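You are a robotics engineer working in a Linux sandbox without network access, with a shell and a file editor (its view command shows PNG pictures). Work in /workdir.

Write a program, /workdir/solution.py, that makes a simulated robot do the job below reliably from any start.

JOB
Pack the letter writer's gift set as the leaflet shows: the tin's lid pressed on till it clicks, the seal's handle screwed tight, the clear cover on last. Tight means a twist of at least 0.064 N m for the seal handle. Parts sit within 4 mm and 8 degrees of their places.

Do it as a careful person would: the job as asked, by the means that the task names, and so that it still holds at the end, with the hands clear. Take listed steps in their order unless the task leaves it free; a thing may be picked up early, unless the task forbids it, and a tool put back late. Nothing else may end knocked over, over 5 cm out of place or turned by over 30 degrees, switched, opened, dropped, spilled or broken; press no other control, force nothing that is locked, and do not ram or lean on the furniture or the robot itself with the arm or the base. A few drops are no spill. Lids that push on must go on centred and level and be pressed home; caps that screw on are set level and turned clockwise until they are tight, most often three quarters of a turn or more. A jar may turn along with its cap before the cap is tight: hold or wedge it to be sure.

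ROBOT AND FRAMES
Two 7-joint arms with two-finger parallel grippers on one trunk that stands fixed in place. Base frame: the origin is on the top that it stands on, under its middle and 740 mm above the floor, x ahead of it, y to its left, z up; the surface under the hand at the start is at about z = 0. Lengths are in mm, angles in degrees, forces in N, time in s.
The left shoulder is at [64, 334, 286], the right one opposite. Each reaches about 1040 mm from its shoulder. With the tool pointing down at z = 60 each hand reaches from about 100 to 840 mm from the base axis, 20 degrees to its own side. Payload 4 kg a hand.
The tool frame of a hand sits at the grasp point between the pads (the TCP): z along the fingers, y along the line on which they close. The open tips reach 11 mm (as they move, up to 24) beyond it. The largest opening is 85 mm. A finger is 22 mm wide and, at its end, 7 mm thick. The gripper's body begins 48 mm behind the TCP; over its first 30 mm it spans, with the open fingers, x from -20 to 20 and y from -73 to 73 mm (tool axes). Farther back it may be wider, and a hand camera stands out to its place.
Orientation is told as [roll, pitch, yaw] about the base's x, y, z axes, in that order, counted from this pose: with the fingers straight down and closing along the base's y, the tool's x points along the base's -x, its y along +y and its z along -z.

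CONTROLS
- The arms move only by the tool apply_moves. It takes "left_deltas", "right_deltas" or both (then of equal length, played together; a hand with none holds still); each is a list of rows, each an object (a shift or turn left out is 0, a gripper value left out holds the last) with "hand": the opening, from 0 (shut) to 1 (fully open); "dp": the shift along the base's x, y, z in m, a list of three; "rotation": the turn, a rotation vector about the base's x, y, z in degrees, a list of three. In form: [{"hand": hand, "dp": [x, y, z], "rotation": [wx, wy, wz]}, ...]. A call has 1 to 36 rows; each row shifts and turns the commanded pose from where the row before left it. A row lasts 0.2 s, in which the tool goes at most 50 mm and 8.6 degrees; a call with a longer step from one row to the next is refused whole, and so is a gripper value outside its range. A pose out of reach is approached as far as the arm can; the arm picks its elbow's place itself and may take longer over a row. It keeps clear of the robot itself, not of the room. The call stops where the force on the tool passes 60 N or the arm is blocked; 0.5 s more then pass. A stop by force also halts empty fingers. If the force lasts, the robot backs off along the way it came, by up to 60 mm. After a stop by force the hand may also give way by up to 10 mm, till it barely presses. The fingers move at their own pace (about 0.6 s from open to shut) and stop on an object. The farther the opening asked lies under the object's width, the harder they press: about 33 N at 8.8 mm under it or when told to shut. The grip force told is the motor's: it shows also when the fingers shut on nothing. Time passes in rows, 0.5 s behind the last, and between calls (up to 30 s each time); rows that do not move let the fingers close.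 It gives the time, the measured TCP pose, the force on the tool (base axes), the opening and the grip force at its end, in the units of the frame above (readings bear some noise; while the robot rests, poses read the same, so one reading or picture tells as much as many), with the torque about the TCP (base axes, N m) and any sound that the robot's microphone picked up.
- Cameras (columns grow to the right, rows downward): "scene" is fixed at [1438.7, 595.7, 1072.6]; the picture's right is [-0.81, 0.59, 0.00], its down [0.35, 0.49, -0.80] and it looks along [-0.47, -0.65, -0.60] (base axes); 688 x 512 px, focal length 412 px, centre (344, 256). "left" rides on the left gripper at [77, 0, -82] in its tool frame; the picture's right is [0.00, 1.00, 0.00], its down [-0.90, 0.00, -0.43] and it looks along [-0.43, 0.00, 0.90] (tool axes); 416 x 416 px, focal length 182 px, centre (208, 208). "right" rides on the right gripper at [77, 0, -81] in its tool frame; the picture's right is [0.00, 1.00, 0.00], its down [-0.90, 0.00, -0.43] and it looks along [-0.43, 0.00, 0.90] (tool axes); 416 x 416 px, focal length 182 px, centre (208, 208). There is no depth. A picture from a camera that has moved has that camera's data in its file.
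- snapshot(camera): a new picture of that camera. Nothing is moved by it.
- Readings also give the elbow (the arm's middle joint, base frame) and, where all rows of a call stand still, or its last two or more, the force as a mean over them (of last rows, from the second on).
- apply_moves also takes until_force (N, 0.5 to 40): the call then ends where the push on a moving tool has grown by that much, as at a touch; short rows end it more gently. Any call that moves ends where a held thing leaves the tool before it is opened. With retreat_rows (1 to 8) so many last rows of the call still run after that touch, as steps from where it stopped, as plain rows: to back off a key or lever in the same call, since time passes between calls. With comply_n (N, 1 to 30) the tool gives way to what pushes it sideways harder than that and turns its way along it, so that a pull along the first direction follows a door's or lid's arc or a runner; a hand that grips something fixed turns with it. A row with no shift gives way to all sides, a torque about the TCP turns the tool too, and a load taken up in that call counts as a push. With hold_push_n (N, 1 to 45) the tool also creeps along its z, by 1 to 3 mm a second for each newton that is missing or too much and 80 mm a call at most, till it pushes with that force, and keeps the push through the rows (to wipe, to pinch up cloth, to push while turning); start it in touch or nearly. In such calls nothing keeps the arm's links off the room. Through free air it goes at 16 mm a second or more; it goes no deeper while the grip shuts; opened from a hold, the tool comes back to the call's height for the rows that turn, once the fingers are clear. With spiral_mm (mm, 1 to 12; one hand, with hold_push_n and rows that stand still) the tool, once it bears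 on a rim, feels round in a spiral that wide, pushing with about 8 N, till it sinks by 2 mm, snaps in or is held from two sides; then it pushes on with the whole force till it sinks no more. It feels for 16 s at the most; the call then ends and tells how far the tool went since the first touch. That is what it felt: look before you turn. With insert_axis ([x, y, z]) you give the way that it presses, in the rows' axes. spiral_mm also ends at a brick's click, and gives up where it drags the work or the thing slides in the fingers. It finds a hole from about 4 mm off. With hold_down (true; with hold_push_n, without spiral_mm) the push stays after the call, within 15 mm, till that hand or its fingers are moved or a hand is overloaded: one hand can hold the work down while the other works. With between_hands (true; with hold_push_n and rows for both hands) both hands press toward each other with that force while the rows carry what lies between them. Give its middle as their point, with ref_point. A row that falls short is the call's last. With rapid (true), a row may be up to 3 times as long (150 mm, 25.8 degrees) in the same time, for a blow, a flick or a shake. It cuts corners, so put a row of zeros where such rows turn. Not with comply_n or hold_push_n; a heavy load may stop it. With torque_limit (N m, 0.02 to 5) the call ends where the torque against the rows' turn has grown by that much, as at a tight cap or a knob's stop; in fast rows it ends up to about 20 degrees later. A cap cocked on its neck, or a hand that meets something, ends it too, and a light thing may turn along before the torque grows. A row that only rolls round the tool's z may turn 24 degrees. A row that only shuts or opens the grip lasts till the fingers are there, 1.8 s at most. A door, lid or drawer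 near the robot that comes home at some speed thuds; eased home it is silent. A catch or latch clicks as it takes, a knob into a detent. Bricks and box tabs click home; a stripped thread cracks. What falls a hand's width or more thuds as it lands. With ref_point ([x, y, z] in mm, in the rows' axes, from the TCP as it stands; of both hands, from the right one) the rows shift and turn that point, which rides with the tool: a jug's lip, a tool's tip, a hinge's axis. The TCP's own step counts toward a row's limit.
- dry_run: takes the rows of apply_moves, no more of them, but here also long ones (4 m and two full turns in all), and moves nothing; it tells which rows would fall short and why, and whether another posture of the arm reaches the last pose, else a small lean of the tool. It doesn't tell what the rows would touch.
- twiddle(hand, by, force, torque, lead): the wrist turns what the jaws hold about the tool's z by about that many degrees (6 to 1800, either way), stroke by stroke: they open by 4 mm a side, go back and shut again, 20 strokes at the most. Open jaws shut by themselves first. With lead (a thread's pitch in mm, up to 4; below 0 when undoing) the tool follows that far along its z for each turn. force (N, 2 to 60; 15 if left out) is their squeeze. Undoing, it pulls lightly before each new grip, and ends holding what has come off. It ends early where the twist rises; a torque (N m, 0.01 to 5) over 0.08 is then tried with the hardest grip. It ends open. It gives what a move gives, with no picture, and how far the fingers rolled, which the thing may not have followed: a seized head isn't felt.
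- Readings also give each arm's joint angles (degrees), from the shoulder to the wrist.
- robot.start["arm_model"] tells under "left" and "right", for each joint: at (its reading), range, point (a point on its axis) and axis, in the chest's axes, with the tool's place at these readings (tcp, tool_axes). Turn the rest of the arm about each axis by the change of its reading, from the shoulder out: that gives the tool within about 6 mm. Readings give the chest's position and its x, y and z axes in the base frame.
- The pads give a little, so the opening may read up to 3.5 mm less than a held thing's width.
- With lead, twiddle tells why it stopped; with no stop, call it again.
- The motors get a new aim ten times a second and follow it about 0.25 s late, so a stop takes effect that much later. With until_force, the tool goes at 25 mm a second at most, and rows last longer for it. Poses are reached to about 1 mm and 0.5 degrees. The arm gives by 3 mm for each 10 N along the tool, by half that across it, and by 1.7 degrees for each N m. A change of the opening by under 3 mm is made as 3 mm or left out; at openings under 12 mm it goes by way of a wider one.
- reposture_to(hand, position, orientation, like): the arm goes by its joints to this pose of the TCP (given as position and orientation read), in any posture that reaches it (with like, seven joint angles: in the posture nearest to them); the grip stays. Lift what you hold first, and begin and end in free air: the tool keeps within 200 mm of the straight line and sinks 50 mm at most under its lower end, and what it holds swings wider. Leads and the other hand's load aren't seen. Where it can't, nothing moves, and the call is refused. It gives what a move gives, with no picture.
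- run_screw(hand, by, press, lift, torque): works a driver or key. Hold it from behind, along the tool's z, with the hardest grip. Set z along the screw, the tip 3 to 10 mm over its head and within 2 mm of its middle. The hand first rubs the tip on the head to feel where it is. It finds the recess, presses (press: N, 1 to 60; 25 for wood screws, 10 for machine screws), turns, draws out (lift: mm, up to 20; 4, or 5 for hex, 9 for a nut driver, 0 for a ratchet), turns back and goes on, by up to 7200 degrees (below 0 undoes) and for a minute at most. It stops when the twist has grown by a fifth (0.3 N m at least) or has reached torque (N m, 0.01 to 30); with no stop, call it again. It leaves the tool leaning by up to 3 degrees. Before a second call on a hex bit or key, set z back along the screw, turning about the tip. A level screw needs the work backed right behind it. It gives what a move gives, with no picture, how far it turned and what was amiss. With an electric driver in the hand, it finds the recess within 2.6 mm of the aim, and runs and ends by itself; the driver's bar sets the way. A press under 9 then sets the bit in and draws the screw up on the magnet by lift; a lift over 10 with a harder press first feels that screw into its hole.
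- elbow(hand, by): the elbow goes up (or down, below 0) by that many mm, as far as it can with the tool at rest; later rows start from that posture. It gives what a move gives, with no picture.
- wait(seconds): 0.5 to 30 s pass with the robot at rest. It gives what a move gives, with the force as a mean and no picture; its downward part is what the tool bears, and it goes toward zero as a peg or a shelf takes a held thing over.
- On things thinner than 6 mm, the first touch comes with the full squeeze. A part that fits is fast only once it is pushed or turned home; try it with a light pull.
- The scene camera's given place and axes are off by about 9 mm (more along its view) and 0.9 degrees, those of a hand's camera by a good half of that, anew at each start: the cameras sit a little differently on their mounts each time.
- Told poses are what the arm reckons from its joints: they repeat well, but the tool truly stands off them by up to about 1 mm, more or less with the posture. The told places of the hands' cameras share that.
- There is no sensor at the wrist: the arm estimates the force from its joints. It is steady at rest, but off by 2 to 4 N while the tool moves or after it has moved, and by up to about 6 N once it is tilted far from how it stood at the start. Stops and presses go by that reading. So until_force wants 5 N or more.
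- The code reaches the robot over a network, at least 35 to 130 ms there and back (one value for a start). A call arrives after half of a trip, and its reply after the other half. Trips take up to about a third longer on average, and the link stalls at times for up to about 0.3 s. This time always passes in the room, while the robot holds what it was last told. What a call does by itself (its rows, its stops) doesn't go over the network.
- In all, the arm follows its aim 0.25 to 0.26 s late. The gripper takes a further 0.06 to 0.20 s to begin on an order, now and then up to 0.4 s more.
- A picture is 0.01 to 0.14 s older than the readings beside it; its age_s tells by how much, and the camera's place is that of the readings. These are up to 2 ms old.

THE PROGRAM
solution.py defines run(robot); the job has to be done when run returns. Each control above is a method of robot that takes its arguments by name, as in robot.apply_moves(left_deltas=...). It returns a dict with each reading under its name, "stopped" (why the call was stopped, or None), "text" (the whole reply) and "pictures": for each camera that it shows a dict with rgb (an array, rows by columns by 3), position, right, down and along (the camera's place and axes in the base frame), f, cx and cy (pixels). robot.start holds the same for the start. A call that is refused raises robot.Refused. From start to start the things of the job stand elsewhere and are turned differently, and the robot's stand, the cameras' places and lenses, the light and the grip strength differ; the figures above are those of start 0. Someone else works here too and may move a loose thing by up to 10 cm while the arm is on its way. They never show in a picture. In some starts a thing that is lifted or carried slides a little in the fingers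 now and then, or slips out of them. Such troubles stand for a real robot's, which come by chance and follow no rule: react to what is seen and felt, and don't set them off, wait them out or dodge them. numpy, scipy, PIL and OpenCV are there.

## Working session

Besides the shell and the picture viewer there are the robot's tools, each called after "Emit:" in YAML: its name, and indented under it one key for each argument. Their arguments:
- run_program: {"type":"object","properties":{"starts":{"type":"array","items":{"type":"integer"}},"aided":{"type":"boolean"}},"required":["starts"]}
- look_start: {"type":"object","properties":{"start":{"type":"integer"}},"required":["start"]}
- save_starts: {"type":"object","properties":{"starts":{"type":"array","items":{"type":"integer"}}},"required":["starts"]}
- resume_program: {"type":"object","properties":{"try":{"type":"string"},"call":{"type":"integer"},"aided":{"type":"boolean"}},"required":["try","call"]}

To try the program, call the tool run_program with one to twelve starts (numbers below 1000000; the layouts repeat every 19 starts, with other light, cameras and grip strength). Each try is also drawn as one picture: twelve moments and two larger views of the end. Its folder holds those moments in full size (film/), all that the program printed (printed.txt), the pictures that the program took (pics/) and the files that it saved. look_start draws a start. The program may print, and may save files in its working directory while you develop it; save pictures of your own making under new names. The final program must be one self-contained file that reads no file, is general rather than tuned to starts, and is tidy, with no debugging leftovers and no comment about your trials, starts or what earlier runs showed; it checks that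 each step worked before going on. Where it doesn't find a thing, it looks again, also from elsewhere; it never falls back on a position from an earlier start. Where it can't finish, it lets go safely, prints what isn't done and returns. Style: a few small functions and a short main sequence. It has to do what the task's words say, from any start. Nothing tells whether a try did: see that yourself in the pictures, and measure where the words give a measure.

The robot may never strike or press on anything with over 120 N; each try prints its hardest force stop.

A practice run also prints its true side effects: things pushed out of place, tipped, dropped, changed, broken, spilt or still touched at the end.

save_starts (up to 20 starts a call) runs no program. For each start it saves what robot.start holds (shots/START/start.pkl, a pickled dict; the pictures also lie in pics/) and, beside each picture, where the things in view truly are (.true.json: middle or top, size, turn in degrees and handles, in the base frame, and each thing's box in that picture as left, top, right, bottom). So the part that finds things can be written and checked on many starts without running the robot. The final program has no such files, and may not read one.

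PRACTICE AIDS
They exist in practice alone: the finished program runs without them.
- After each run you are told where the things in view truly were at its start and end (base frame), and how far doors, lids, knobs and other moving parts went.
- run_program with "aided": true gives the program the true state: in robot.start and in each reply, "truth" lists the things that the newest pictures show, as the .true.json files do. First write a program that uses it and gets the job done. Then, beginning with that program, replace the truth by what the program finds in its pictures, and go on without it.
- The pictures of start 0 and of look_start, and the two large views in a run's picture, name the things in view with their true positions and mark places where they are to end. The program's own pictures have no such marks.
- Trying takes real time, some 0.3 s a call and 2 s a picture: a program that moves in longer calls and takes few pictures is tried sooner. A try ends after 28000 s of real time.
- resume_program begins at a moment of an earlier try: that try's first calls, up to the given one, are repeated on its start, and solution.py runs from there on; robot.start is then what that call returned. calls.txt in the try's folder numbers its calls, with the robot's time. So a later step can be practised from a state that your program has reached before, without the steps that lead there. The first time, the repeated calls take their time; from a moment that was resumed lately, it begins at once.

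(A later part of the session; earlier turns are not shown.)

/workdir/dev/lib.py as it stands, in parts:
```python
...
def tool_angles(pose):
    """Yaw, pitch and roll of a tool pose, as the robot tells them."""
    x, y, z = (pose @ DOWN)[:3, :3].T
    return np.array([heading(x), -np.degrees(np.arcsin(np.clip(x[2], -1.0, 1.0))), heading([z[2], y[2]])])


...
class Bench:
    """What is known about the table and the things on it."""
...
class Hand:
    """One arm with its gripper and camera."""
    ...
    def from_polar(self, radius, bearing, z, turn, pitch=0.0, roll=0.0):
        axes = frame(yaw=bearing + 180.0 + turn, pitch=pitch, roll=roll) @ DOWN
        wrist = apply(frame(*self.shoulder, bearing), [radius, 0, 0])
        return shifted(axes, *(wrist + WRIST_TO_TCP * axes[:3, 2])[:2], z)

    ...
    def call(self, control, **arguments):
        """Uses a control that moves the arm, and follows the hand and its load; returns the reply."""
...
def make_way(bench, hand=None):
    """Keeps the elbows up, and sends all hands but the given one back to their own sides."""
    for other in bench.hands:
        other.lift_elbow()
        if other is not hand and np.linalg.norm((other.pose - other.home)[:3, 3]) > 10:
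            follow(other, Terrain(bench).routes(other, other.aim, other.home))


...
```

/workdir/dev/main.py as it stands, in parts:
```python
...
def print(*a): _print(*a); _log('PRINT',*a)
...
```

```bash
cd /workdir/runs; grep -h -B4 "leant" 017_start7/log.txt 018_start14/log.txt 021_start18/log.txt | grep -v "dry" | cut -c1-330; grep -l leant */log.txt; echo; grep -n "\] elbow" 021_start2/log.txt | awk '{print $1,$4,$8,$9,$10,$11,$12,$13,$(NF-6),$(NF-5),$(NF-4),$(NF-3),$(NF-2),$(NF-1),$NF}' | sed -n '20,50p' | cut -c1-160
```

```text
#456 [925|1676] apply right n=1  p=[616.7, -98.6, 28.4] o=[0.1, -26.2, 133.2] F=[-1.1, 1.9, 0.2] op=23.3 g=22.9 q=[-155, -73, -132, 50, -63, 94, -34] 
   hold [-24.1   0.   33. ]
#457 [930|1687] apply right n=19  p=[636.0, -85.7, 74.0] o=[0.3, 58.2, -179.9] F=[0.6, -0.6, 2.7] op=23.3 g=22.9 q=[-99, -88, -100, 114, -141, 38, 62] 
#458 [933|1692] apply right n=8 {'until_force': 7.0} p=[636.2, -86.4, 37.3] o=[0.0, 58.4, -179.8] F=[0.6, 1.8, 8.2] op=23.3 g=23.7 q=[-99, -94, -101, 114, -147, 39, 61] the right upper arm leant on something, up to 10 N
--
#195 [405|520] apply left n=11  p=[626.6, 1.4, 61.6] o=[-0.4, 50.3, -164.7] F=[-2.0, 0.7, 0.6] op=40.3 g=0.0 q=[84, 76, 68, 93, -46, 20, -36] 
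#196 snap 61 left sighted
   like 1.0 shown 1.0
   still True ([-0.6, -0.3, -0.0, 0.0], 90)
#197 [407|524] apply left n=7 {'until_force': 7.0} p=[625.7, -1.0, 29.1] o=[0.1, 50.2, -165.0] F=[-0.8, 1.2, 2.1] op=40.3 g=0.2 q=[84, 78, 64, 93, -47, 17, -37] the left upper arm leant on something, up to 25 N
   felt [-1.  -1.8  1.4]
#198 [408|526] apply left n=1  p=[626.3, -0.8, 28.7] o=[0.4, 50.2, -164.9] F=[-2.1, 0.0, 0.6] op=30.0 g=21.6 q=[83, 78, 64, 93, -47, 16, -36] the left upper arm leant on something, up to 22 N
   hold [11.8  0.  35.6]
#199 [416|539] apply left n=36  p=[540.1, 197.0, 54.6] o=[-0.3, -40.4, 90.2] F=[-0.9, -0.8, -1.8] op=30.0 g=22.1 q=[50, 61, 30, 76, 9, 68, 56] the left upper arm leant on something, up to 20 N
--
#687 [1337|2353] elbow right n=0 {'by': 250} p=[391.0, -137.3, 174.5] o=[0.0, 0.2, -150.5] F=[-1.6, 0.7, -0.1] op=31.2 g=0.2 q=[51, 20, 28, 111, 168, -52, -168] 
#688 [1340|2359] apply right n=10  p=[400.5, -145.4, 186.7] o=[-0.2, 0.3, 137.6] F=[-1.5, 0.3, -0.6] op=84.7 g=0.0 q=[72, 80, 124, 110, 113, -118, -176] the right upper arm leant on something, up to 11 N
#689 snap 183 right round
#690 [1341|2361] elbow right n=0 {'by': 250} p=[399.6, -147.3, 185.5] o=[0.0, 0.0, 137.4] F=[-1.4, 1.1, 0.0] op=84.7 g=0.0 q=[71, 80, 124, 110, 114, -117, -175] the right upper arm leant on something, up to 8 N
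015_start18/log.txt
017_start7/log.txt
018_start14/log.txt
018_start18/log.txt
021_start18/log.txt

748:#342 left p=[441.4, -96.2, 136.8] o=[-0.2, -0.1, 98.2] q=[19, 66, -76, 72, -118, -85, 175]
750:#343 left p=[441.4, -96.2, 136.8] o=[-0.2, -0.1, 98.2] q=[19, 66, -76, 72, -118, -85, 175]
752:#344 left p=[441.4, -96.2, 136.8] o=[-0.2, -0.1, 98.2] q=[19, 66, -76, 72, -118, -85, 175]
754:#345 left p=[441.3, -96.2, 136.8] o=[-0.2, -0.1, 98.2] q=[19, 66, -76, 72, -118, -85, 175]
756:#346 left p=[441.4, -96.2, 136.8] o=[-0.2, -0.1, 98.2] q=[19, 66, -76, 72, -118, -85, 175]
758:#347 left p=[441.4, -96.2, 136.8] o=[-0.2, -0.1, 98.2] q=[19, 66, -76, 72, -118, -85, 175]
760:#348 left p=[441.4, -96.2, 136.8] o=[-0.2, -0.1, 98.2] q=[19, 66, -76, 72, -118, -85, 175]
762:#349 left p=[441.4, -96.2, 136.8] o=[-0.2, -0.1, 98.2] q=[19, 66, -76, 72, -118, -85, 175]
764:#350 left p=[441.4, -96.2, 136.8] o=[-0.2, -0.1, 98.2] q=[19, 66, -76, 72, -118, -85, 175]
766:#351 left p=[441.4, -96.2, 136.8] o=[-0.2, -0.1, 98.2] q=[19, 66, -76, 72, -118, -85, 175]
768:#352 left p=[441.4, -96.2, 136.8] o=[-0.2, -0.1, 98.2] q=[19, 66, -76, 72, -118, -85, 175]
770:#353 left p=[441.4, -96.2, 136.8] o=[-0.2, -0.1, 98.2] q=[19, 66, -76, 72, -118, -85, 175]
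772:#354 left p=[441.3, -96.2, 136.8] o=[-0.2, -0.1, 98.2] q=[19, 66, -76, 72, -118, -85, 175]
774:#355 left p=[441.3, -96.2, 136.8] o=[-0.2, -0.1, 98.2] q=[19, 66, -76, 72, -118, -85, 175]
776:#356 left p=[441.4, -96.2, 136.8] o=[-0.2, -0.1, 98.2] q=[19, 66, -76, 72, -118, -85, 175]
778:#357 left p=[441.4, -96.2, 136.8] o=[-0.2, -0.1, 98.2] q=[19, 66, -76, 72, -118, -85, 175]
780:#358 left p=[441.4, -96.2, 136.8] o=[-0.2, -0.1, 98.2] q=[19, 66, -76, 72, -118, -85, 175]
782:#359 left p=[441.4, -96.2, 136.8] o=[-0.2, -0.1, 98.2] q=[19, 66, -76, 72, -118, -85, 175]
784:#360 left p=[441.4, -96.2, 136.8] o=[-0.2, -0.1, 98.2] q=[19, 66, -76, 72, -118, -85, 175]
786:#361 left p=[441.4, -96.2, 136.8] o=[-0.2, -0.1, 98.2] q=[19, 66, -76, 72, -118, -85, 175]
788:#362 left p=[441.4, -96.2, 136.8] o=[-0.2, -0.1, 98.2] q=[19, 66, -76, 72, -118, -85, 175]
790:#363 left p=[441.3, -96.2, 136.8] o=[-0.2, -0.1, 98.2] q=[19, 66, -76, 72, -118, -85, 175]
792:#364 left p=[441.3, -96.2, 136.8] o=[-0.2, -0.1, 98.2] q=[19, 66, -76, 72, -118, -85, 175]
796:#365 left p=[441.4, -96.2, 136.8] o=[-0.2, -0.1, 98.2] q=[19, 66, -76, 72, -118, -85, 175]
802:#369 left p=[435.9, 465.9, 339.0] o=[0.1, 0.1, -160.1] q=[-50, 16, -40, 86, -170, -82, 170]
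806:#372 right p=[455.4, -45.5, 136.0] o=[-0.2, 0.1, -144.4] q=[48, 35, 19, 94, -13, 54, 12]
814:#376 left p=[447.9, -64.8, 135.7] o=[-0.2, 0.2, 100.8] q=[15, 61, -71, 77, -122, -80, 175]
816:#377 left p=[447.9, -64.8, 135.7] o=[-0.2, 0.2, 100.8] q=[15, 61, -71, 77, -122, -80, 175]
818:#378 left p=[447.9, -64.8, 135.7] o=[-0.2, 0.2, 100.8] q=[15, 61, -71, 77, -122, -80, 175]
820:#379 left p=[447.9, -64.8, 135.7] o=[-0.2, 0.2, 100.8] q=[15, 61, -71, 77, -122, -80, 175]
822:#380 left p=[447.9, -64.8, 135.7] o=[-0.2, 0.2, 100.8] q=[15, 61, -71, 77, -122, -80, 175]
```

```bash
cd /workdir/dev; cat lib.py > ../solution.py; cat >> ../solution.py <<'E'

def run(robot):
    b=Bench([Hand(robot,s) for s in ('left','right')])
    def show(tag,h,r): print(tag,r['clock'],r[h.side+'_position'],r[h.side+'_orientation'],np.round(r[h.side+'_joint angles']),[l for l in r['text'].split('\n') if not l.startswith(('left_','right_','chest','clock'))],r['stopped'])
    for h in b.hands: h.home=h.from_polar(460.0,20.0*np.sign(h.shoulder[1]),340.0,0.0)
    make_way(b)
    for h in b.hands:
        show('home',h,h.call('elbow',hand=h.side,by=250))
        P=h.home[:3,3].tolist(); O=tool_angles(h.home)[::-1].tolist(); U=[-20,20,0,78,0,82,0]
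        for like in ([-50,25,-40,78,-170,-82,170],U,[160,-20,170,78,0,82,0],U,[-30,25,20,78,170,-82,-170],U):
            try: show(like,h,h.call('reposture_to',hand=h.side,position=P,orientation=O,like=like))
            except Trouble as e: print(like,e)
E
```

```text
(no output)
```

Emit:
run_program:
  starts: [2]
  aided: true

```text
start 2: the program ran to its end; ended at 120 s after 18 calls; force stops 0; side effects: none; picture: runs/022_start2/film.png
truly, at the start (base frame, mm): small blue ink bottle middle [131.0, -45.0, 23.0], turned 152.0 degrees; small green ink bottle middle [197.0, -12.0, 23.0], turned 160.0 degrees; small black ink bottle middle [271.0, 183.0, 23.0], turned 142.0 degrees; small orange ink bottle middle [252.0, -50.0, 23.0], turned -150.0 degrees; red wax stick middle [479.0, 15.0, 8.0], turned -1.0 degrees; gold wax stick middle [215.0, 77.0, 8.0], turned 68.0 degrees; purple wax stick middle [125.0, 136.0, 8.0], turned 35.0 degrees; white wax stick middle [454.0, 128.0, 8.0], turned -92.0 degrees; teal tape roll middle [682.0, -75.0, 8.0], turned 35.0 degrees; pink tape roll middle [535.0, -37.0, 8.0], turned -20.0 degrees; yellow tape roll middle [598.0, -97.0, 8.0], turned -146.0 degrees; nib tin middle [375.0, 81.0, 11.0], turned 24.0 degrees; seal die middle [316.0, -28.0, 12.0], turned 179.0 degrees; clear cover middle [674.0, -312.0, 46.0], turned 48.0 degrees; tin lid middle [300.0, 132.0, 5.0], turned 26.0 degrees; seal handle middle [607.0, -4.0, 12.0], turned -98.0 degrees
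truly, at the end (base frame, mm): small blue ink bottle middle [131.0, -45.0, 23.0], turned 152.0 degrees; small green ink bottle middle [197.0, -12.0, 23.0], turned 160.0 degrees; small black ink bottle middle [271.0, 183.0, 23.0], turned 142.0 degrees; small orange ink bottle middle [252.0, -50.0, 23.0], turned -150.0 degrees; red wax stick middle [479.0, 15.0, 8.0], turned -1.0 degrees; gold wax stick middle [215.0, 77.0, 8.0], turned 68.0 degrees; purple wax stick middle [125.0, 136.0, 8.0], turned 35.0 degrees; white wax stick middle [454.0, 128.0, 8.0], turned -92.0 degrees; teal tape roll middle [682.0, -75.0, 8.0], turned 35.0 degrees; pink tape roll middle [535.0, -37.0, 8.0], turned -20.0 degrees; yellow tape roll middle [598.0, -97.0, 8.0], turned -146.0 degrees; nib tin middle [375.0, 81.0, 11.0], turned 24.0 degrees; seal die middle [316.0, -28.0, 12.0], turned 179.0 degrees; clear cover middle [674.0, -312.0, 46.0], turned 48.0 degrees; tin lid middle [300.0, 132.0, 5.0], turned 26.0 degrees; seal handle middle [607.0, -4.0, 12.0], turned -98.0 degrees
home 13.2 [492.3, 486.6, 340.1] [0.0, 0.0, -160.0] [-17.  20.   4.  75.  -2.  84.   1.] ['left hand out of reach, approached as far as the arm can: row 1'] None
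[-50, 25, -40, 78, -170, -82, 170] 24.1 [492.4, 487.7, 339.8] [-0.1, -0.1, -160.0] [ -54.   32.  -62.   74. -152.  -90.  156.] [] None
[-20, 20, 0, 78, 0, 82, 0] 37.3 [492.3, 487.2, 339.8] [0.1, 0.0, -160.0] [-20.  20.   0.  75.  -0.  84.   0.] [] None
[160, -20, 170, 78, 0, 82, 0] 45.4 [492.1, 487.3, 339.9] [0.2, -0.2, -160.0] [146. -21. 164.  76.   5.  85.  -2.] [] None
[-20, 20, 0, 78, 0, 82, 0] 53.5 [492.0, 487.7, 340.1] [0.0, 0.0, -160.1] [-20.  20.   1.  75.  -0.  84.   1.] [] None
[-30, 25, 20, 78, 170, -82, -170] the left hand refused: it found no way there; nothing moved
[-20, 20, 0, 78, 0, 82, 0] 54.3 [492.1, 487.6, 340.3] [0.0, 0.0, -160.1] [-20.  20.   1.  75.  -0.  84.   0.] [] None
home 55.1 [492.0, -486.9, 340.0] [0.1, 0.2, 160.2] [-17.  20.   5.  76.  -2.  84.   2.] ['right hand out of reach, approached as far as the arm can: row 1'] None
[-50, 25, -40, 78, -170, -82, 170] 67.3 [491.6, -487.4, 339.7] [0.0, -0.2, 159.9] [ -54.   32.  -61.   74. -153.  -90.  157.] [] None
[-20, 20, 0, 78, 0, 82, 0] 79.9 [492.2, -487.3, 339.7] [-0.1, 0.1, 160.2] [-20.  20.   0.  75.  -0.  84.   1.] [] None
[160, -20, 170, 78, 0, 82, 0] 88.0 [492.3, -487.1, 339.9] [0.0, 0.2, 160.0] [146. -21. 164.  76.   6.  84.  -2.] [] None
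[-20, 20, 0, 78, 0, 82, 0] 96.0 [491.8, -487.2, 340.1] [0.1, 0.3, 159.8] [-19.  20.   2.  76.  -0.  84.   0.] [] None
[-30, 25, 20, 78, 170, -82, -170] 109.4 [492.3, -487.6, 340.3] [-0.1, -0.1, 159.9] [  20.   32.   72.   76.  150.  -92. -153.] [] None
[-20, 20, 0, 78, 0, 82, 0] 120.0 [492.6, -487.1, 339.9] [0.1, 0.3, 160.0] [-18.  20.   3.  75.  -1.  84.   1.] [] None
```

```bash
cd /workdir/dev; ls; wc -l p*.py; cat build.sh; ls ../runs
```

```text
R.txt
__pycache__
ba.pkl
ba.py
base.py
brief.sh
build.sh
data.py
ed.py
ev.sh
falls.pkl
falls.py
falls2.pkl
leaf.py
lib.py
lib_old.py
m1.py
m2.py
main.py
mech.py
mk2.py
mkfalls.py
ms.py
old
p0_geom.py
p1_set.py
p2_hand.py
p3_view.py
p4_parts.py
p5_plan.py
p6_job.py
rec.py
sheet.py
show.py
stats.py
stress.py
t1.py
t10.py
t11.py
t12.py
t13.py
t14.py
t15.py
t16.py
t17.py
t18.py
t19.py
t2.py
t20.py
t21.py
t22.py
t23.py
t24.py
t25.py
t26.py
t27.py
t3.py
t30.py
t31.py
t32.py
t33.py
t34.py
t35.py
t36.py
t37.py
t4.py
t40.py
t41.py
t42.py
t43.py
t44.py
t5.py
t6.py
t7.py
t8.py
t9.py
trays.pkl
u.py
x1.py
x2.py
  115 p0_geom.py
  182 p1_set.py
  204 p2_hand.py
  218 p3_view.py
  239 p4_parts.py
  231 p5_plan.py
  320 p6_job.py
 1509 total
cd /workdir/dev; cat p0_geom.py p1_set.py p2_hand.py p3_view.py $(ls p4_*.py 2>/dev/null) p5_plan.py p6_job.py > lib.py
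(cat lib.py; echo "import sys; sys.path.insert(0,'/workdir/dev')"; cat $1) > ../solution.py
python3 -c "import ast;ast.parse(open('/workdir/solution.py').read())"
002_start0
003_start0
004_start0
005_start0
006_start0
007_start0
008_start0
009_start15
009_start4
009_start9
010_start0
010_start15
010_start7
011_start0
012_start0
013_start11
013_start14
013_start17
013_start2
013_start4
013_start8
014_start1
014_start10
014_start3
014_start5
014_start6
014_start9
015_start12
015_start13
015_start16
015_start18
016_start26
016_start31
016_start34
017_start12
017_start15
017_start7
018_start14
018_start18
018_start6
019_start18
020_start18
021_start18
021_start2
021_start4
021_start6
022_start2
```

```bash
cd /workdir/dev; cat p0_geom.py p1_set.py p2_hand.py
```

```text
"""Packs the letter writer's gift set as its leaflet shows.

Lengths are in mm, angles in degrees; a pose is a 4x4 matrix in the base frame.
The tray's frame has x toward its front (away from the leaflet) and its origin on the table.
"""
import itertools
import re
from contextlib import suppress
from dataclasses import dataclass, field, replace
from functools import cache, cached_property

import cv2
import numpy as np
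from scipy.ndimage import maximum_filter1d
from scipy.spatial.transform import Rotation


# ---------------------------------------------------------------- geometry

def frame(x=0.0, y=0.0, z=0.0, yaw=0.0, pitch=0.0, roll=0.0):
    pose = np.eye(4)
    pose[:3, :3] = Rotation.from_euler("xyz", [roll, pitch, yaw], degrees=True).as_matrix()
    pose[:3, 3] = x, y, z
    return pose


DOWN = np.diag([-1.0, 1.0, -1.0, 1.0])
inv = np.linalg.inv


def apply(pose, points):
    return np.asarray(points, float) @ pose[:3, :3].T + pose[:3, 3]


def shifted(pose, x=0.0, y=0.0, z=0.0):
    return frame(x, y, z) @ pose


def at_height(pose, z):
    return shifted(pose, z=z - pose[2, 3])


def nudged(pose, change):
    """The pose after a shift and a turn (rotation vector) in its own axes."""
    step = np.eye(4)
    step[:3, :3] = Rotation.from_rotvec(change[3:6], degrees=True).as_matrix()
    step[:3, 3] = change[:3]
    return pose @ step


def wrap(angle):
    return (angle + 180.0) % 360.0 - 180.0


def heading(vector):
    return np.degrees(np.arctan2(vector[1], vector[0]))


def gap(a, b):
    return np.linalg.norm(a[:2, 3] - b[:2, 3])


def tilt(pose):
    return np.degrees(np.arccos(np.clip(pose[2, 2], -1.0, 1.0)))


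def tool_angles(pose):
    """Yaw, pitch and roll of a tool pose, as the robot tells them."""
    x, y, z = (pose @ DOWN)[:3, :3].T
    return np.array([heading(x), -np.degrees(np.arcsin(np.clip(x[2], -1.0, 1.0))), heading([z[2], y[2]])])


def between(start, goal, share):
    """The pose that lies a share of the way from start to goal."""
    change = inv(start) @ goal
    return nudged(start, share * np.r_[change[:3, 3], Rotation.from_matrix(change[:3, :3]).as_rotvec(degrees=True)])


def unit(vectors):
    return vectors / np.maximum(np.linalg.norm(vectors, axis=-1, keepdims=True), 1e-9)


def ring(radius, z, count=24):
    angle = np.arange(count) * 2 * np.pi / count
    return np.c_[radius * np.cos(angle), radius * np.sin(angle), np.full(count, float(z))]


def lathe(*profile):
    """Corner points of a convex turned solid, given as (radius, height) pairs."""
    return np.vstack([ring(radius, z) for radius, z in profile])


def block(length, width, height, bevel=0.0):
    """Corner points of a box with rounded edges that stands on z = 0."""
    signs = np.array(list(itertools.product((-1, 1), repeat=3)))
    ball = np.array([v for v in itertools.product((0, 1), repeat=3) if any(v)], float)
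    ball *= bevel / np.linalg.norm(ball, axis=1, keepdims=True)
    corner = np.array([length, width, height]) / 2 - bevel + ball
    return np.unique((signs[:, None] * corner).reshape(-1, 3), axis=0) + [0, 0, height / 2]


def lattice(*axes):
    return np.stack(np.meshgrid(*axes, indexing="ij"), -1).reshape(-1, len(axes)).astype(float)


def solve(misses, start, tolerance, stiffness, rounds=3):
    """Robust least squares; stiffness draws each unknown toward zero."""
    values, stiffness = np.array(start, float), np.square(stiffness) * np.ones(len(start))
    for _ in range(rounds):
        miss = misses(values)
        slopes = np.array([misses(values + 0.01 * axis) - miss for axis in np.eye(len(values))]) / 0.01
        weighted = slopes / (1 + (miss / tolerance) ** 2)
        values -= np.linalg.solve(weighted @ slopes.T + np.diag(stiffness), weighted @ miss + stiffness * values)
    return values, misses(values)



# ---------------------------------------------------------------- the gift set

TRAY_SIZE, TRAY_TOP, POCKET_FLOOR, LEDGE = (150.0, 230.0), 20.0, 12.0, 8.0
BOTTLE_POCKETS = [(-45.0, -88.0 + 42.0 * i) for i in range(4)]
STICK_POCKETS = [(30.0, -98.0 + 29.0 * i) for i in range(4)]
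TIN_POCKET, DIE_POCKET, POST = (-45.0, 86.0), (30.0, 28.0), (35.0, 84.0)
LEAFLET_SIZE, LEAFLET_LEAN, TALLEST = (420.0, 297.0), 27.5, 280.0
WORK_AREA = (-340.0, -480.0), (290.0, 560.0)        # corners in the tray's frame

# Ranges of hue, saturation and value in a picture that is evened out to TABLE_COLOUR.
TABLE_COLOUR = np.array([1.0, 0.89, 0.72])
COLOURS = {
    "table": (29, 43, 0.235, 0.37, 0.4, 1.35),
    "red": (345, 371, 0.36, 1, 0, 9),
    "pink": (340, 376, 0.17, 0.45, 0.7, 9),
    "orange": (14, 28, 0.5, 1, 1.0, 9),
    "amber": (14, 28, 0.62, 1, 0.4, 9),
    "brown": (13, 29, 0.34, 1, 0, 1.0),
    "gold": (35, 50, 0.52, 1, 0, 9),
    "nib": (34, 66, 0.41, 1, 0, 9),
    "glint": (44, 66, 0.1, 1, 1.3, 9),
    "green": (62, 146, 0.12, 1, 0, 1.3),
    "teal": (146, 200, 0.15, 1, 0, 9),
    "blue": (205, 256, 0.1, 1, 0, 9),
    "purple": (257, 320, 0.12, 1, 0, 9),
    "black": (0, 360, 0, 0.24, 0, 0.68),
    "steel": (0, 360, 0, 0.22, 0.5, 9),
    "white": (20, 66, 0, 0.23, 1.1, 9),
}


@dataclass(eq=False)
class Shape:
    solids: list        # convex pieces as corner points; the part stands on z = 0
    size: tuple         # length, width, height
    turns: int          # how often it looks the same in a full turn; 0 if it is round
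    widths: tuple       # between the fingers, across y and across x; one value for a round grip
    pinch: float        # height of the fingertips over its foot
    slack: float        # stopped farther over its place than this, it has caught on a rim
    waist: float = 0.0  # where on its axis it is taken when it lies; 0 if that makes no difference
    rests: tuple = (0,)     # tilts at which it lies still, the usual one first
    hole: float = 0.0   # radius of its bore
    clear: tuple = ()   # pieces that no picture shows

    @cached_property
    def bulk(self):
        """The middle of what pictures show of it."""
        return np.vstack(self.solids).mean(0)


STICK = Shape([block(70, 15, 15, 1.0)], (70, 15, 15), 2, (15, 70), 6.5, 2.0)
BOTTLE = Shape([block(30, 30, 30, 3.0), lathe((11, 30), (11, 45), (10, 46))], (30, 30, 46), 4, (30, 30), 15, 3.5,
               waist=19, rests=(0, 90))
DIE = Shape([block(24, 24, 14, 0.5), lathe((3, 14), (3, 23))], (24, 24, 24), 4, (24, 24), 6.5, 2.0,
            waist=8, rests=(0, 90, 141))
TIN = Shape([lathe((18.7, 0), (18.7, 21))], (38, 38, 22), 0, (38,), 10, 3.5, waist=10.5, rests=(0, 90, 180))
LID = Shape([lathe((19.7, 0), (19.7, 9), (19, 10))], (40, 40, 10), 0, (40,), 2, 7.0)
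HANDLE = Shape([lathe((9.5, 0), (9.5, 10)), lathe((7.5, 10), (7.5, 14)), lathe((7.5, 14), (12, 24), (12, 35), (6, 41))],
               (24, 24, 41), 0, (24,), 20, 2.0, waist=28.5, rests=(84, 0))
ROLL = Shape([lathe((21, 0), (21, 15))], (42, 42, 15), 0, (42,), 3, 6.0, waist=8, rests=(0, 90), hole=16.0)
COVER = Shape([block(155.2, 15.8, 0.4) + [0, 0, 67.3], lathe((11, 68), (12.9, 79), (12.9, 89), (11.5, 90.5))],
              (158, 238, 91), 2, (26,), 72, 5.0, clear=(block(158, 238, 68),))


@dataclass(eq=False)
class Part:
    name: str
    shape: Shape
    marks: list         # groups of colours of which one shows: the last group from all sides, the others from above
    colours: tuple      # its other colours
    place: tuple        # of its foot, in the tray's frame
    pose: np.ndarray = None
    last_seen: np.ndarray = None
    packed: bool = False
    failed: list = field(default_factory=list)      # plans that went wrong

    def lose(self):
        self.last_seen, self.pose = self.last_seen if self.pose is None else self.middle(), None

    def all_colours(self):
        return [*self.colours, *itertools.chain(*self.marks)]

    def solids(self, pose=None):
        return [apply(self.pose if pose is None else pose, solid) for solid in (*self.shape.solids, *self.shape.clear)]

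    def middle(self, pose=None):
        return apply(self.pose if pose is None else pose, [0, 0, self.shape.size[2] / 2])

    def centred(self, pose, spot):
        """The pose, shifted so that the part's bulk is at a spot."""
        return shifted(pose, *(spot - apply(pose, self.shape.bulk)))

    def on_table(self, pose):
        """The pose, raised or lowered so that the part touches the table."""
        return shifted(pose, z=-np.vstack(self.solids(pose))[:, 2].min())

    def lies(self):
        return self.shape.waist > 0 and tilt(self.pose) > 30

    def is_settled(self):
        """Whether it rests on the table alone, as it would stay by itself."""
        return min(abs(tilt(self.pose) - rest) for rest in self.shape.rests) < 1 and np.allclose(
            self.pose, self.on_table(self.pose), atol=0.3)


def gift_set():
    """The parts in the leaflet's order."""
    brass, glass = ("gold", "glint"), ("black", "steel")
    parts = [Part(f"{colour} wax stick", STICK, [(colour,)], (), (*pocket, POCKET_FLOOR))
             for colour, pocket in zip(("red", "gold", "purple", "white"), STICK_POCKETS)]
    inks = (("blue",), glass), (("green",), glass), (("black",), glass), (("orange", "amber"), ("brown", "steel"))
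    parts += [Part(f"{ink[0]} ink bottle", BOTTLE, [ink], colours, (*pocket, POCKET_FLOOR))
              for (ink, colours), pocket in zip(inks, BOTTLE_POCKETS)]
    parts += [Part("nib tin", TIN, [("nib", "glint"), ("steel",)], (), (*TIN_POCKET, POCKET_FLOOR)),
              Part("seal die", DIE, [brass], (), (*DIE_POCKET, POCKET_FLOOR)),
              Part("tin lid", LID, [("red",)], ("brown",), (*TIN_POCKET, 29.0)),
              Part("seal handle", HANDLE, [("brown",)], brass, (*DIE_POCKET, 31.0))]
    parts += [Part(f"{name} tape roll", ROLL, [(colour,)], (), (*POST, TRAY_TOP + 15.0 * i))
              for i, (name, colour) in enumerate((("teal", "teal"), ("pink", "pink"), ("yellow", "gold")))]
    return parts + [Part("clear cover", COVER, [brass], ("red", "pink"), (0.0, 0.0, LEDGE))]


@dataclass
class Bench:
    """What is known about the table and the things on it."""
    hands: list
    parts: list = field(default_factory=gift_set)
    tray: np.ndarray = None
    leaflet: np.ndarray = None      # on its lower edge, z up along the sheet

    def known(self):
        return [part for part in self.parts if part.pose is not None]

    def missing(self):
        return [part for part in self.parts if part.pose is None]

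    def beneath(self, part):
        """The parts that this one is put on."""
        return [other for other in self.parts if other.place[:2] == part.place[:2] and other.place < part.place]

    def place(self, part):
        return self.tray @ frame(*part.place)

    def beside_tray(self, points):
        """How far points lie outside the tray's outline."""
        return np.max(np.abs(apply(inv(self.tray), points)[..., :2]) - np.divide(TRAY_SIZE, 2), axis=-1)

    def has_room(self, part, pose):
        """Whether a pose is possible: what reaches down to the table can't also reach into the tray."""
        corners = np.vstack(part.solids(pose))
        low = corners[corners[:, 2] < TRAY_TOP - 4]
        return corners[:, 2].min() > 4 or part.shape is COVER or self.beside_tray(low).min() > -2

    def in_work_area(self, point):
        local = apply(inv(self.tray), point)[:2]
        return np.array_equal(local, np.clip(local, *WORK_AREA))

    def move_tray(self, pose):
        for part in self.parts:
            if part.packed:
                part.pose = pose @ inv(self.tray) @ part.pose
        self.tray = pose

    def tray_solids(self):
        return [apply(self.tray, block(*np.add(TRAY_SIZE, wider), height)) for wider, height in ((10, LEDGE), (2, TRAY_TOP))]

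    def post_solid(self):
        return apply(self.tray @ frame(*POST), lathe((14, TRAY_TOP), (14, 62)))

    def fixtures(self):
        """Convex solids round the camera mast, the arms' feet and the leaflet, which stands like a tent."""
        solids = [lathe((52, 0), (52, 45)), lathe((20, 0), (20, 800)), block(186, 54, 47) + [-17, 0, 45]]
        solids += [lathe((50, 0), (50, 340)) + [*hand.shoulder[:2], 0] for hand in self.hands]
        if self.leaflet is not None:
            width, height = LEAFLET_SIZE
            backward = -0.61 * unit(self.leaflet[:3, 0] * [1, 1, 0])
            for up in np.arange(0, height, 5.0):
                front = apply(self.leaflet, lattice([2], (-width / 2 - 2, width / 2 + 2), [up]))
                solids.append(np.vstack([front, front + (height + 10 - up) * backward]) + [0, 0, 5])
        return solids

# ---------------------------------------------------------------- the hands

FULL_OPENING, CAMERA_AHEAD = 85.0, 77.0
UPPER_ARM, FOREARM, WRIST_TO_TCP = 420.8, 314.3, 309.5
BRISK, CAREFUL, CREEPING = 46.0, 22.0, 3.5      # mm in a row


class Trouble(Exception):
    """A step went wrong; the caller looks again and decides what to do."""


def tip_reach(opening):
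    """How far the fingertips stand beyond the TCP."""
    return np.sqrt(57.0 ** 2 - (opening / 2 - 5.4) ** 2) - 32.4


@cache
def finger_points(opening):
    """Points on the two fingers and their links, in the tool's frame."""
    tip, inner = tip_reach(opening), opening / 2
    sections = [(tip - back, 11.0, inner, inner + thick)
                for back, thick in ((0, 7), (6, 7), (12, 7.5), (19, 9), (25, 13), (31, 17), (38, 21))]
    sections += [(tip - 48, 19.0, inner, inner + 28), (-38.0, 20.0, inner / 2, 44 + opening / 3)]
    return np.vstack([lattice(np.linspace(-x, x, 5), side * np.linspace(near, far, 3), [z])
                      for z, x, near, far in sections for side in (-1, 1)])


BODY_POINTS = np.vstack([lattice((-20, 0, 20), np.linspace(-73, 73, 11), (-48, -78)),
                         *[ring(54, -back, 16) for back in (74, 105, 150, 200, 250, 310)],
                         lattice((45, 60, 80, 100), (-25, 0, 25), (-68, -90, -115))])


@dataclass
class Load:
    part: Part
    width: float
    hold: np.ndarray        # the part's pose in the tool's frame


def stepped(poses, step):
    """The way through the poses, with one pose for each row."""
    way = poses[:1]
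    for start, goal in zip(poses, poses[1:]):
        turn = np.degrees(Rotation.from_matrix((inv(start) @ goal)[:3, :3]).magnitude())
        count = int(np.ceil(max(np.linalg.norm((goal - start)[:3, 3]) / (step + 2), turn / 8.2, 1)))
        way += [between(start, goal, (i + 1) / count) for i in range(count)]
    return way


class Hand:
    """One arm with its gripper and camera."""

    def __init__(self, robot, side):
        self.robot, self.side = robot, side
        model = robot.start["arm_model"][side]
        self.shoulder = np.array([*model["point"][0][:2], robot.start["chest position"][2]])
        self.spin = -np.sign(np.dot(model["axis"][6], np.array(model["tool_axes"])[2]))
        self.home = self.from_polar(400.0, 20.0 * np.sign(self.shoulder[1]), 340.0, 0.0)
        self.mount, self.table_colour, self.tray_colour = np.zeros(6), None, None
        self.jaws, self.load, self.clicked = FULL_OPENING, None, False
        self.read(robot.start)
        self.aim = self.pose

    def wrist(self, pose):
        return apply(pose, [0, 0, -WRIST_TO_TCP]) - self.shoulder

    def polar(self, pose):
        """The wrist's distance and bearing from the shoulder, the height, the last joint's turn, pitch and roll."""
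        wrist, (yaw, pitch, roll) = self.wrist(pose), tool_angles(pose)
        near = self.last_joint if pose is self.aim else 0.0
        turn = near + wrap(yaw - heading(wrist) - 180.0 - near)
        return np.array([np.hypot(*wrist[:2]), heading(wrist), pose[2, 3], turn, pitch, roll])

    def from_polar(self, radius, bearing, z, turn, pitch=0.0, roll=0.0):
        axes = frame(yaw=bearing + 180.0 + turn, pitch=pitch, roll=roll) @ DOWN
        wrist = apply(frame(*self.shoulder, bearing), [radius, 0, 0])
        return shifted(axes, *(wrist + WRIST_TO_TCP * axes[:3, 2])[:2], z)

    def swing(self, start, goal, bulge, step):
        """Poses that take the wrist round the shoulder, farther out by bulge halfway."""
        first, last = self.polar(start), self.polar(goal)

        def poses(count):
            return [self.from_polar(*(first + share * (last - first) + np.sin(np.pi * share) * bulge * np.eye(6)[0]))
                    for share in np.linspace(0, 1, count + 1)]
        return poses(int(np.ceil(8 * max(np.max([gap(a, b) for a, b in itertools.pairwise(poses(8))]) / step,
                                         np.linalg.norm((last - first)[3:] + [(last - first)[1], 0, 0]) / 64, 0.1))))

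    def reaches(self, pose):
        """Whether the arm gets to a pose, and keeps off the camera mast."""
        wrist = self.wrist(pose)
        along = np.clip(-self.shoulder[:2] @ wrist[:2] / (wrist[:2] @ wrist[:2]), 0, 1)
        return (245 < np.linalg.norm(wrist) < 725 and np.hypot(*wrist[:2]) > 150
                and np.hypot(*(self.shoulder + along * wrist)[:2]) > 95)

    def strain(self, pose):
        """How awkward a tool pose is for the arm; infinite where it can't be had."""
        wrist, turn = self.wrist(pose), abs(self.polar(pose)[3])
        if turn > 155 or not self.reaches(pose):
            return np.inf
        reach, inward = np.linalg.norm(wrist), max(-unit(wrist[:2]) @ pose[:2, 2], 0)
        return (turn / 100) ** 4 + (max(reach - 600, 0) / 70) ** 2 + (max(340 - reach, 0) / 60) ** 2 + 12 * inward ** 4

    def forearm(self, pose):
        """Points under the forearm, for as far as the elbow may drift aside: the farther, the more the tool leans."""
        wrist = self.wrist(pose)
        reach = np.linalg.norm(wrist)
        bend = np.arccos(np.clip((FOREARM ** 2 + reach ** 2 - UPPER_ARM ** 2) / (2 * FOREARM * reach), -1, 1))
        rise = bend - np.arcsin(wrist[2] / reach)
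        drifts = Rotation.from_rotvec(np.outer((-1, 0, 1), unit(wrist)) * (25 + 0.7 * tilt(pose @ DOWN)), degrees=True)
        to_elbows = drifts.apply(np.r_[-np.cos(rise) * unit(wrist[:2]), np.sin(rise)])
        middles = self.shoulder + wrist + np.kron([[60], [130], [200], [270]], to_elbows)
        return (middles[middles[:, 2] < TALLEST + 80, None] + ring(55, -40, 8)).reshape(-1, 3)

    def hull(self, pose, opening):
        """Points on the fingers, the gripper's body and the forearm."""
        return np.vstack([apply(pose, finger_points(round(opening))), apply(pose, BODY_POINTS) - [0, 0, 5], self.forearm(pose)])

    def read(self, reply):
        roll, pitch, yaw = reply[f"{self.side}_orientation"]
        self.pose = frame(*reply[f"{self.side}_position"], yaw, pitch, roll) @ DOWN
        self.opening = reply[f"{self.side}_opening"]
        self.elbow = np.array(reply[f"{self.side}_elbow"]) - self.shoulder
        self.last_joint = self.spin * reply[f"{self.side}_joint angles"][6]

    def call(self, control, **arguments):
        """Uses a control that moves the arm, and follows the hand and its load; returns the reply."""
        try:
            reply = getattr(self.robot, control)(**arguments)
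        except self.robot.Refused as refusal:
            raise Trouble(f"the {self.side} hand refused: {refusal}") from refusal
        self.read(reply)
        self.clicked |= any(sound in reply["text"].partition("heard")[2] for sound in ("snap", "click"))
        if reply["stopped"] or np.linalg.norm((self.pose - self.aim)[:3, 3]) > 15:
            self.aim = self.pose
        if load := self.load:
            load.part.pose = self.pose @ load.hold
            if reply[f"{self.side}_gripper_force"] < 5 or "left the tool" in reply["text"]:
                load.part.lose()
                self.load = None
                self.grip(load.width + 6)
                raise Trouble("it slipped out of the fingers")
        return reply

    def rows(self, way):
        """Rows along the way, in whole tenths so that no rounding error adds up."""
        rows, position, axes = [], way[0][:3, 3], Rotation.from_matrix(way[0][:3, :3])
        for pose in way[1:]:
            shift = np.round(pose[:3, 3] - position, 1)
            turn = np.round((Rotation.from_matrix(pose[:3, :3]) * axes.inv()).as_rotvec(degrees=True), 1)
            position, axes = position + shift, Rotation.from_rotvec(turn, degrees=True) * axes
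            rows.append({"hand": self.jaws / FULL_OPENING, "dp": (shift / 1000).tolist(), "rotation": turn.tolist()})
        return {f"{self.side}_deltas": rows}

    def play(self, poses, step=BRISK, **options):
        """Moves through the poses; returns why it stopped, or None."""
        way = stepped([self.aim, *poses], step)
        for first in range(0, len(way) - 1, 36):
            piece = way[first:first + 37]
            self.aim = piece[-1]
            stopped = self.call("apply_moves", **self.rows(piece), **options)["stopped"]
            if stopped:
                return stopped
        return None

    def move(self, *poses):
        """Moves through free air, and makes sure of getting there."""
        for way in (poses, poses[-1:], poses[-1:]):
            stopped = self.play(way, CAREFUL if self.load else BRISK)
            miss = np.linalg.norm((self.pose - poses[-1])[:3, 3])
            if stopped or miss > 15:
                break
            if miss < 2.5:
                self.aim = between(self.aim, self.pose, 0.4)
                return
        self.aim = self.pose
        raise Trouble(f"the {self.side} hand did not get there ({stopped or 'it fell short'})")

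    def feel(self, pose):
        """Creeps to a pose, or until it touches; returns how far over it the tool stays."""
        self.play([pose], CREEPING, until_force=7.0)
        self.aim = at_height(self.pose, self.aim[2, 3])
        return self.pose[2, 3] - pose[2, 3]

    def grip(self, opening):
        self.jaws = float(np.clip(opening, 0.0, FULL_OPENING))
        self.play([self.aim])

    def lift_elbow(self):
        """Brings the elbow back up if it has drifted aside."""
        if abs(unit(np.cross(self.wrist(self.pose), [0, 0, 1])) @ self.elbow) > 90:
            self.call("elbow", hand=self.side, by=250)

    def can_follow(self, poses):
        way = [self.aim, *poses[::-len(poses) // 35][::-1]]
        try:
            return "every row is in reach" in self.robot.dry_run(**self.rows(way))["text"]
        except self.robot.Refused:
            return False

    def look(self):
        return View(self.robot.snapshot(camera=self.side)["pictures"][self.side], self)
```

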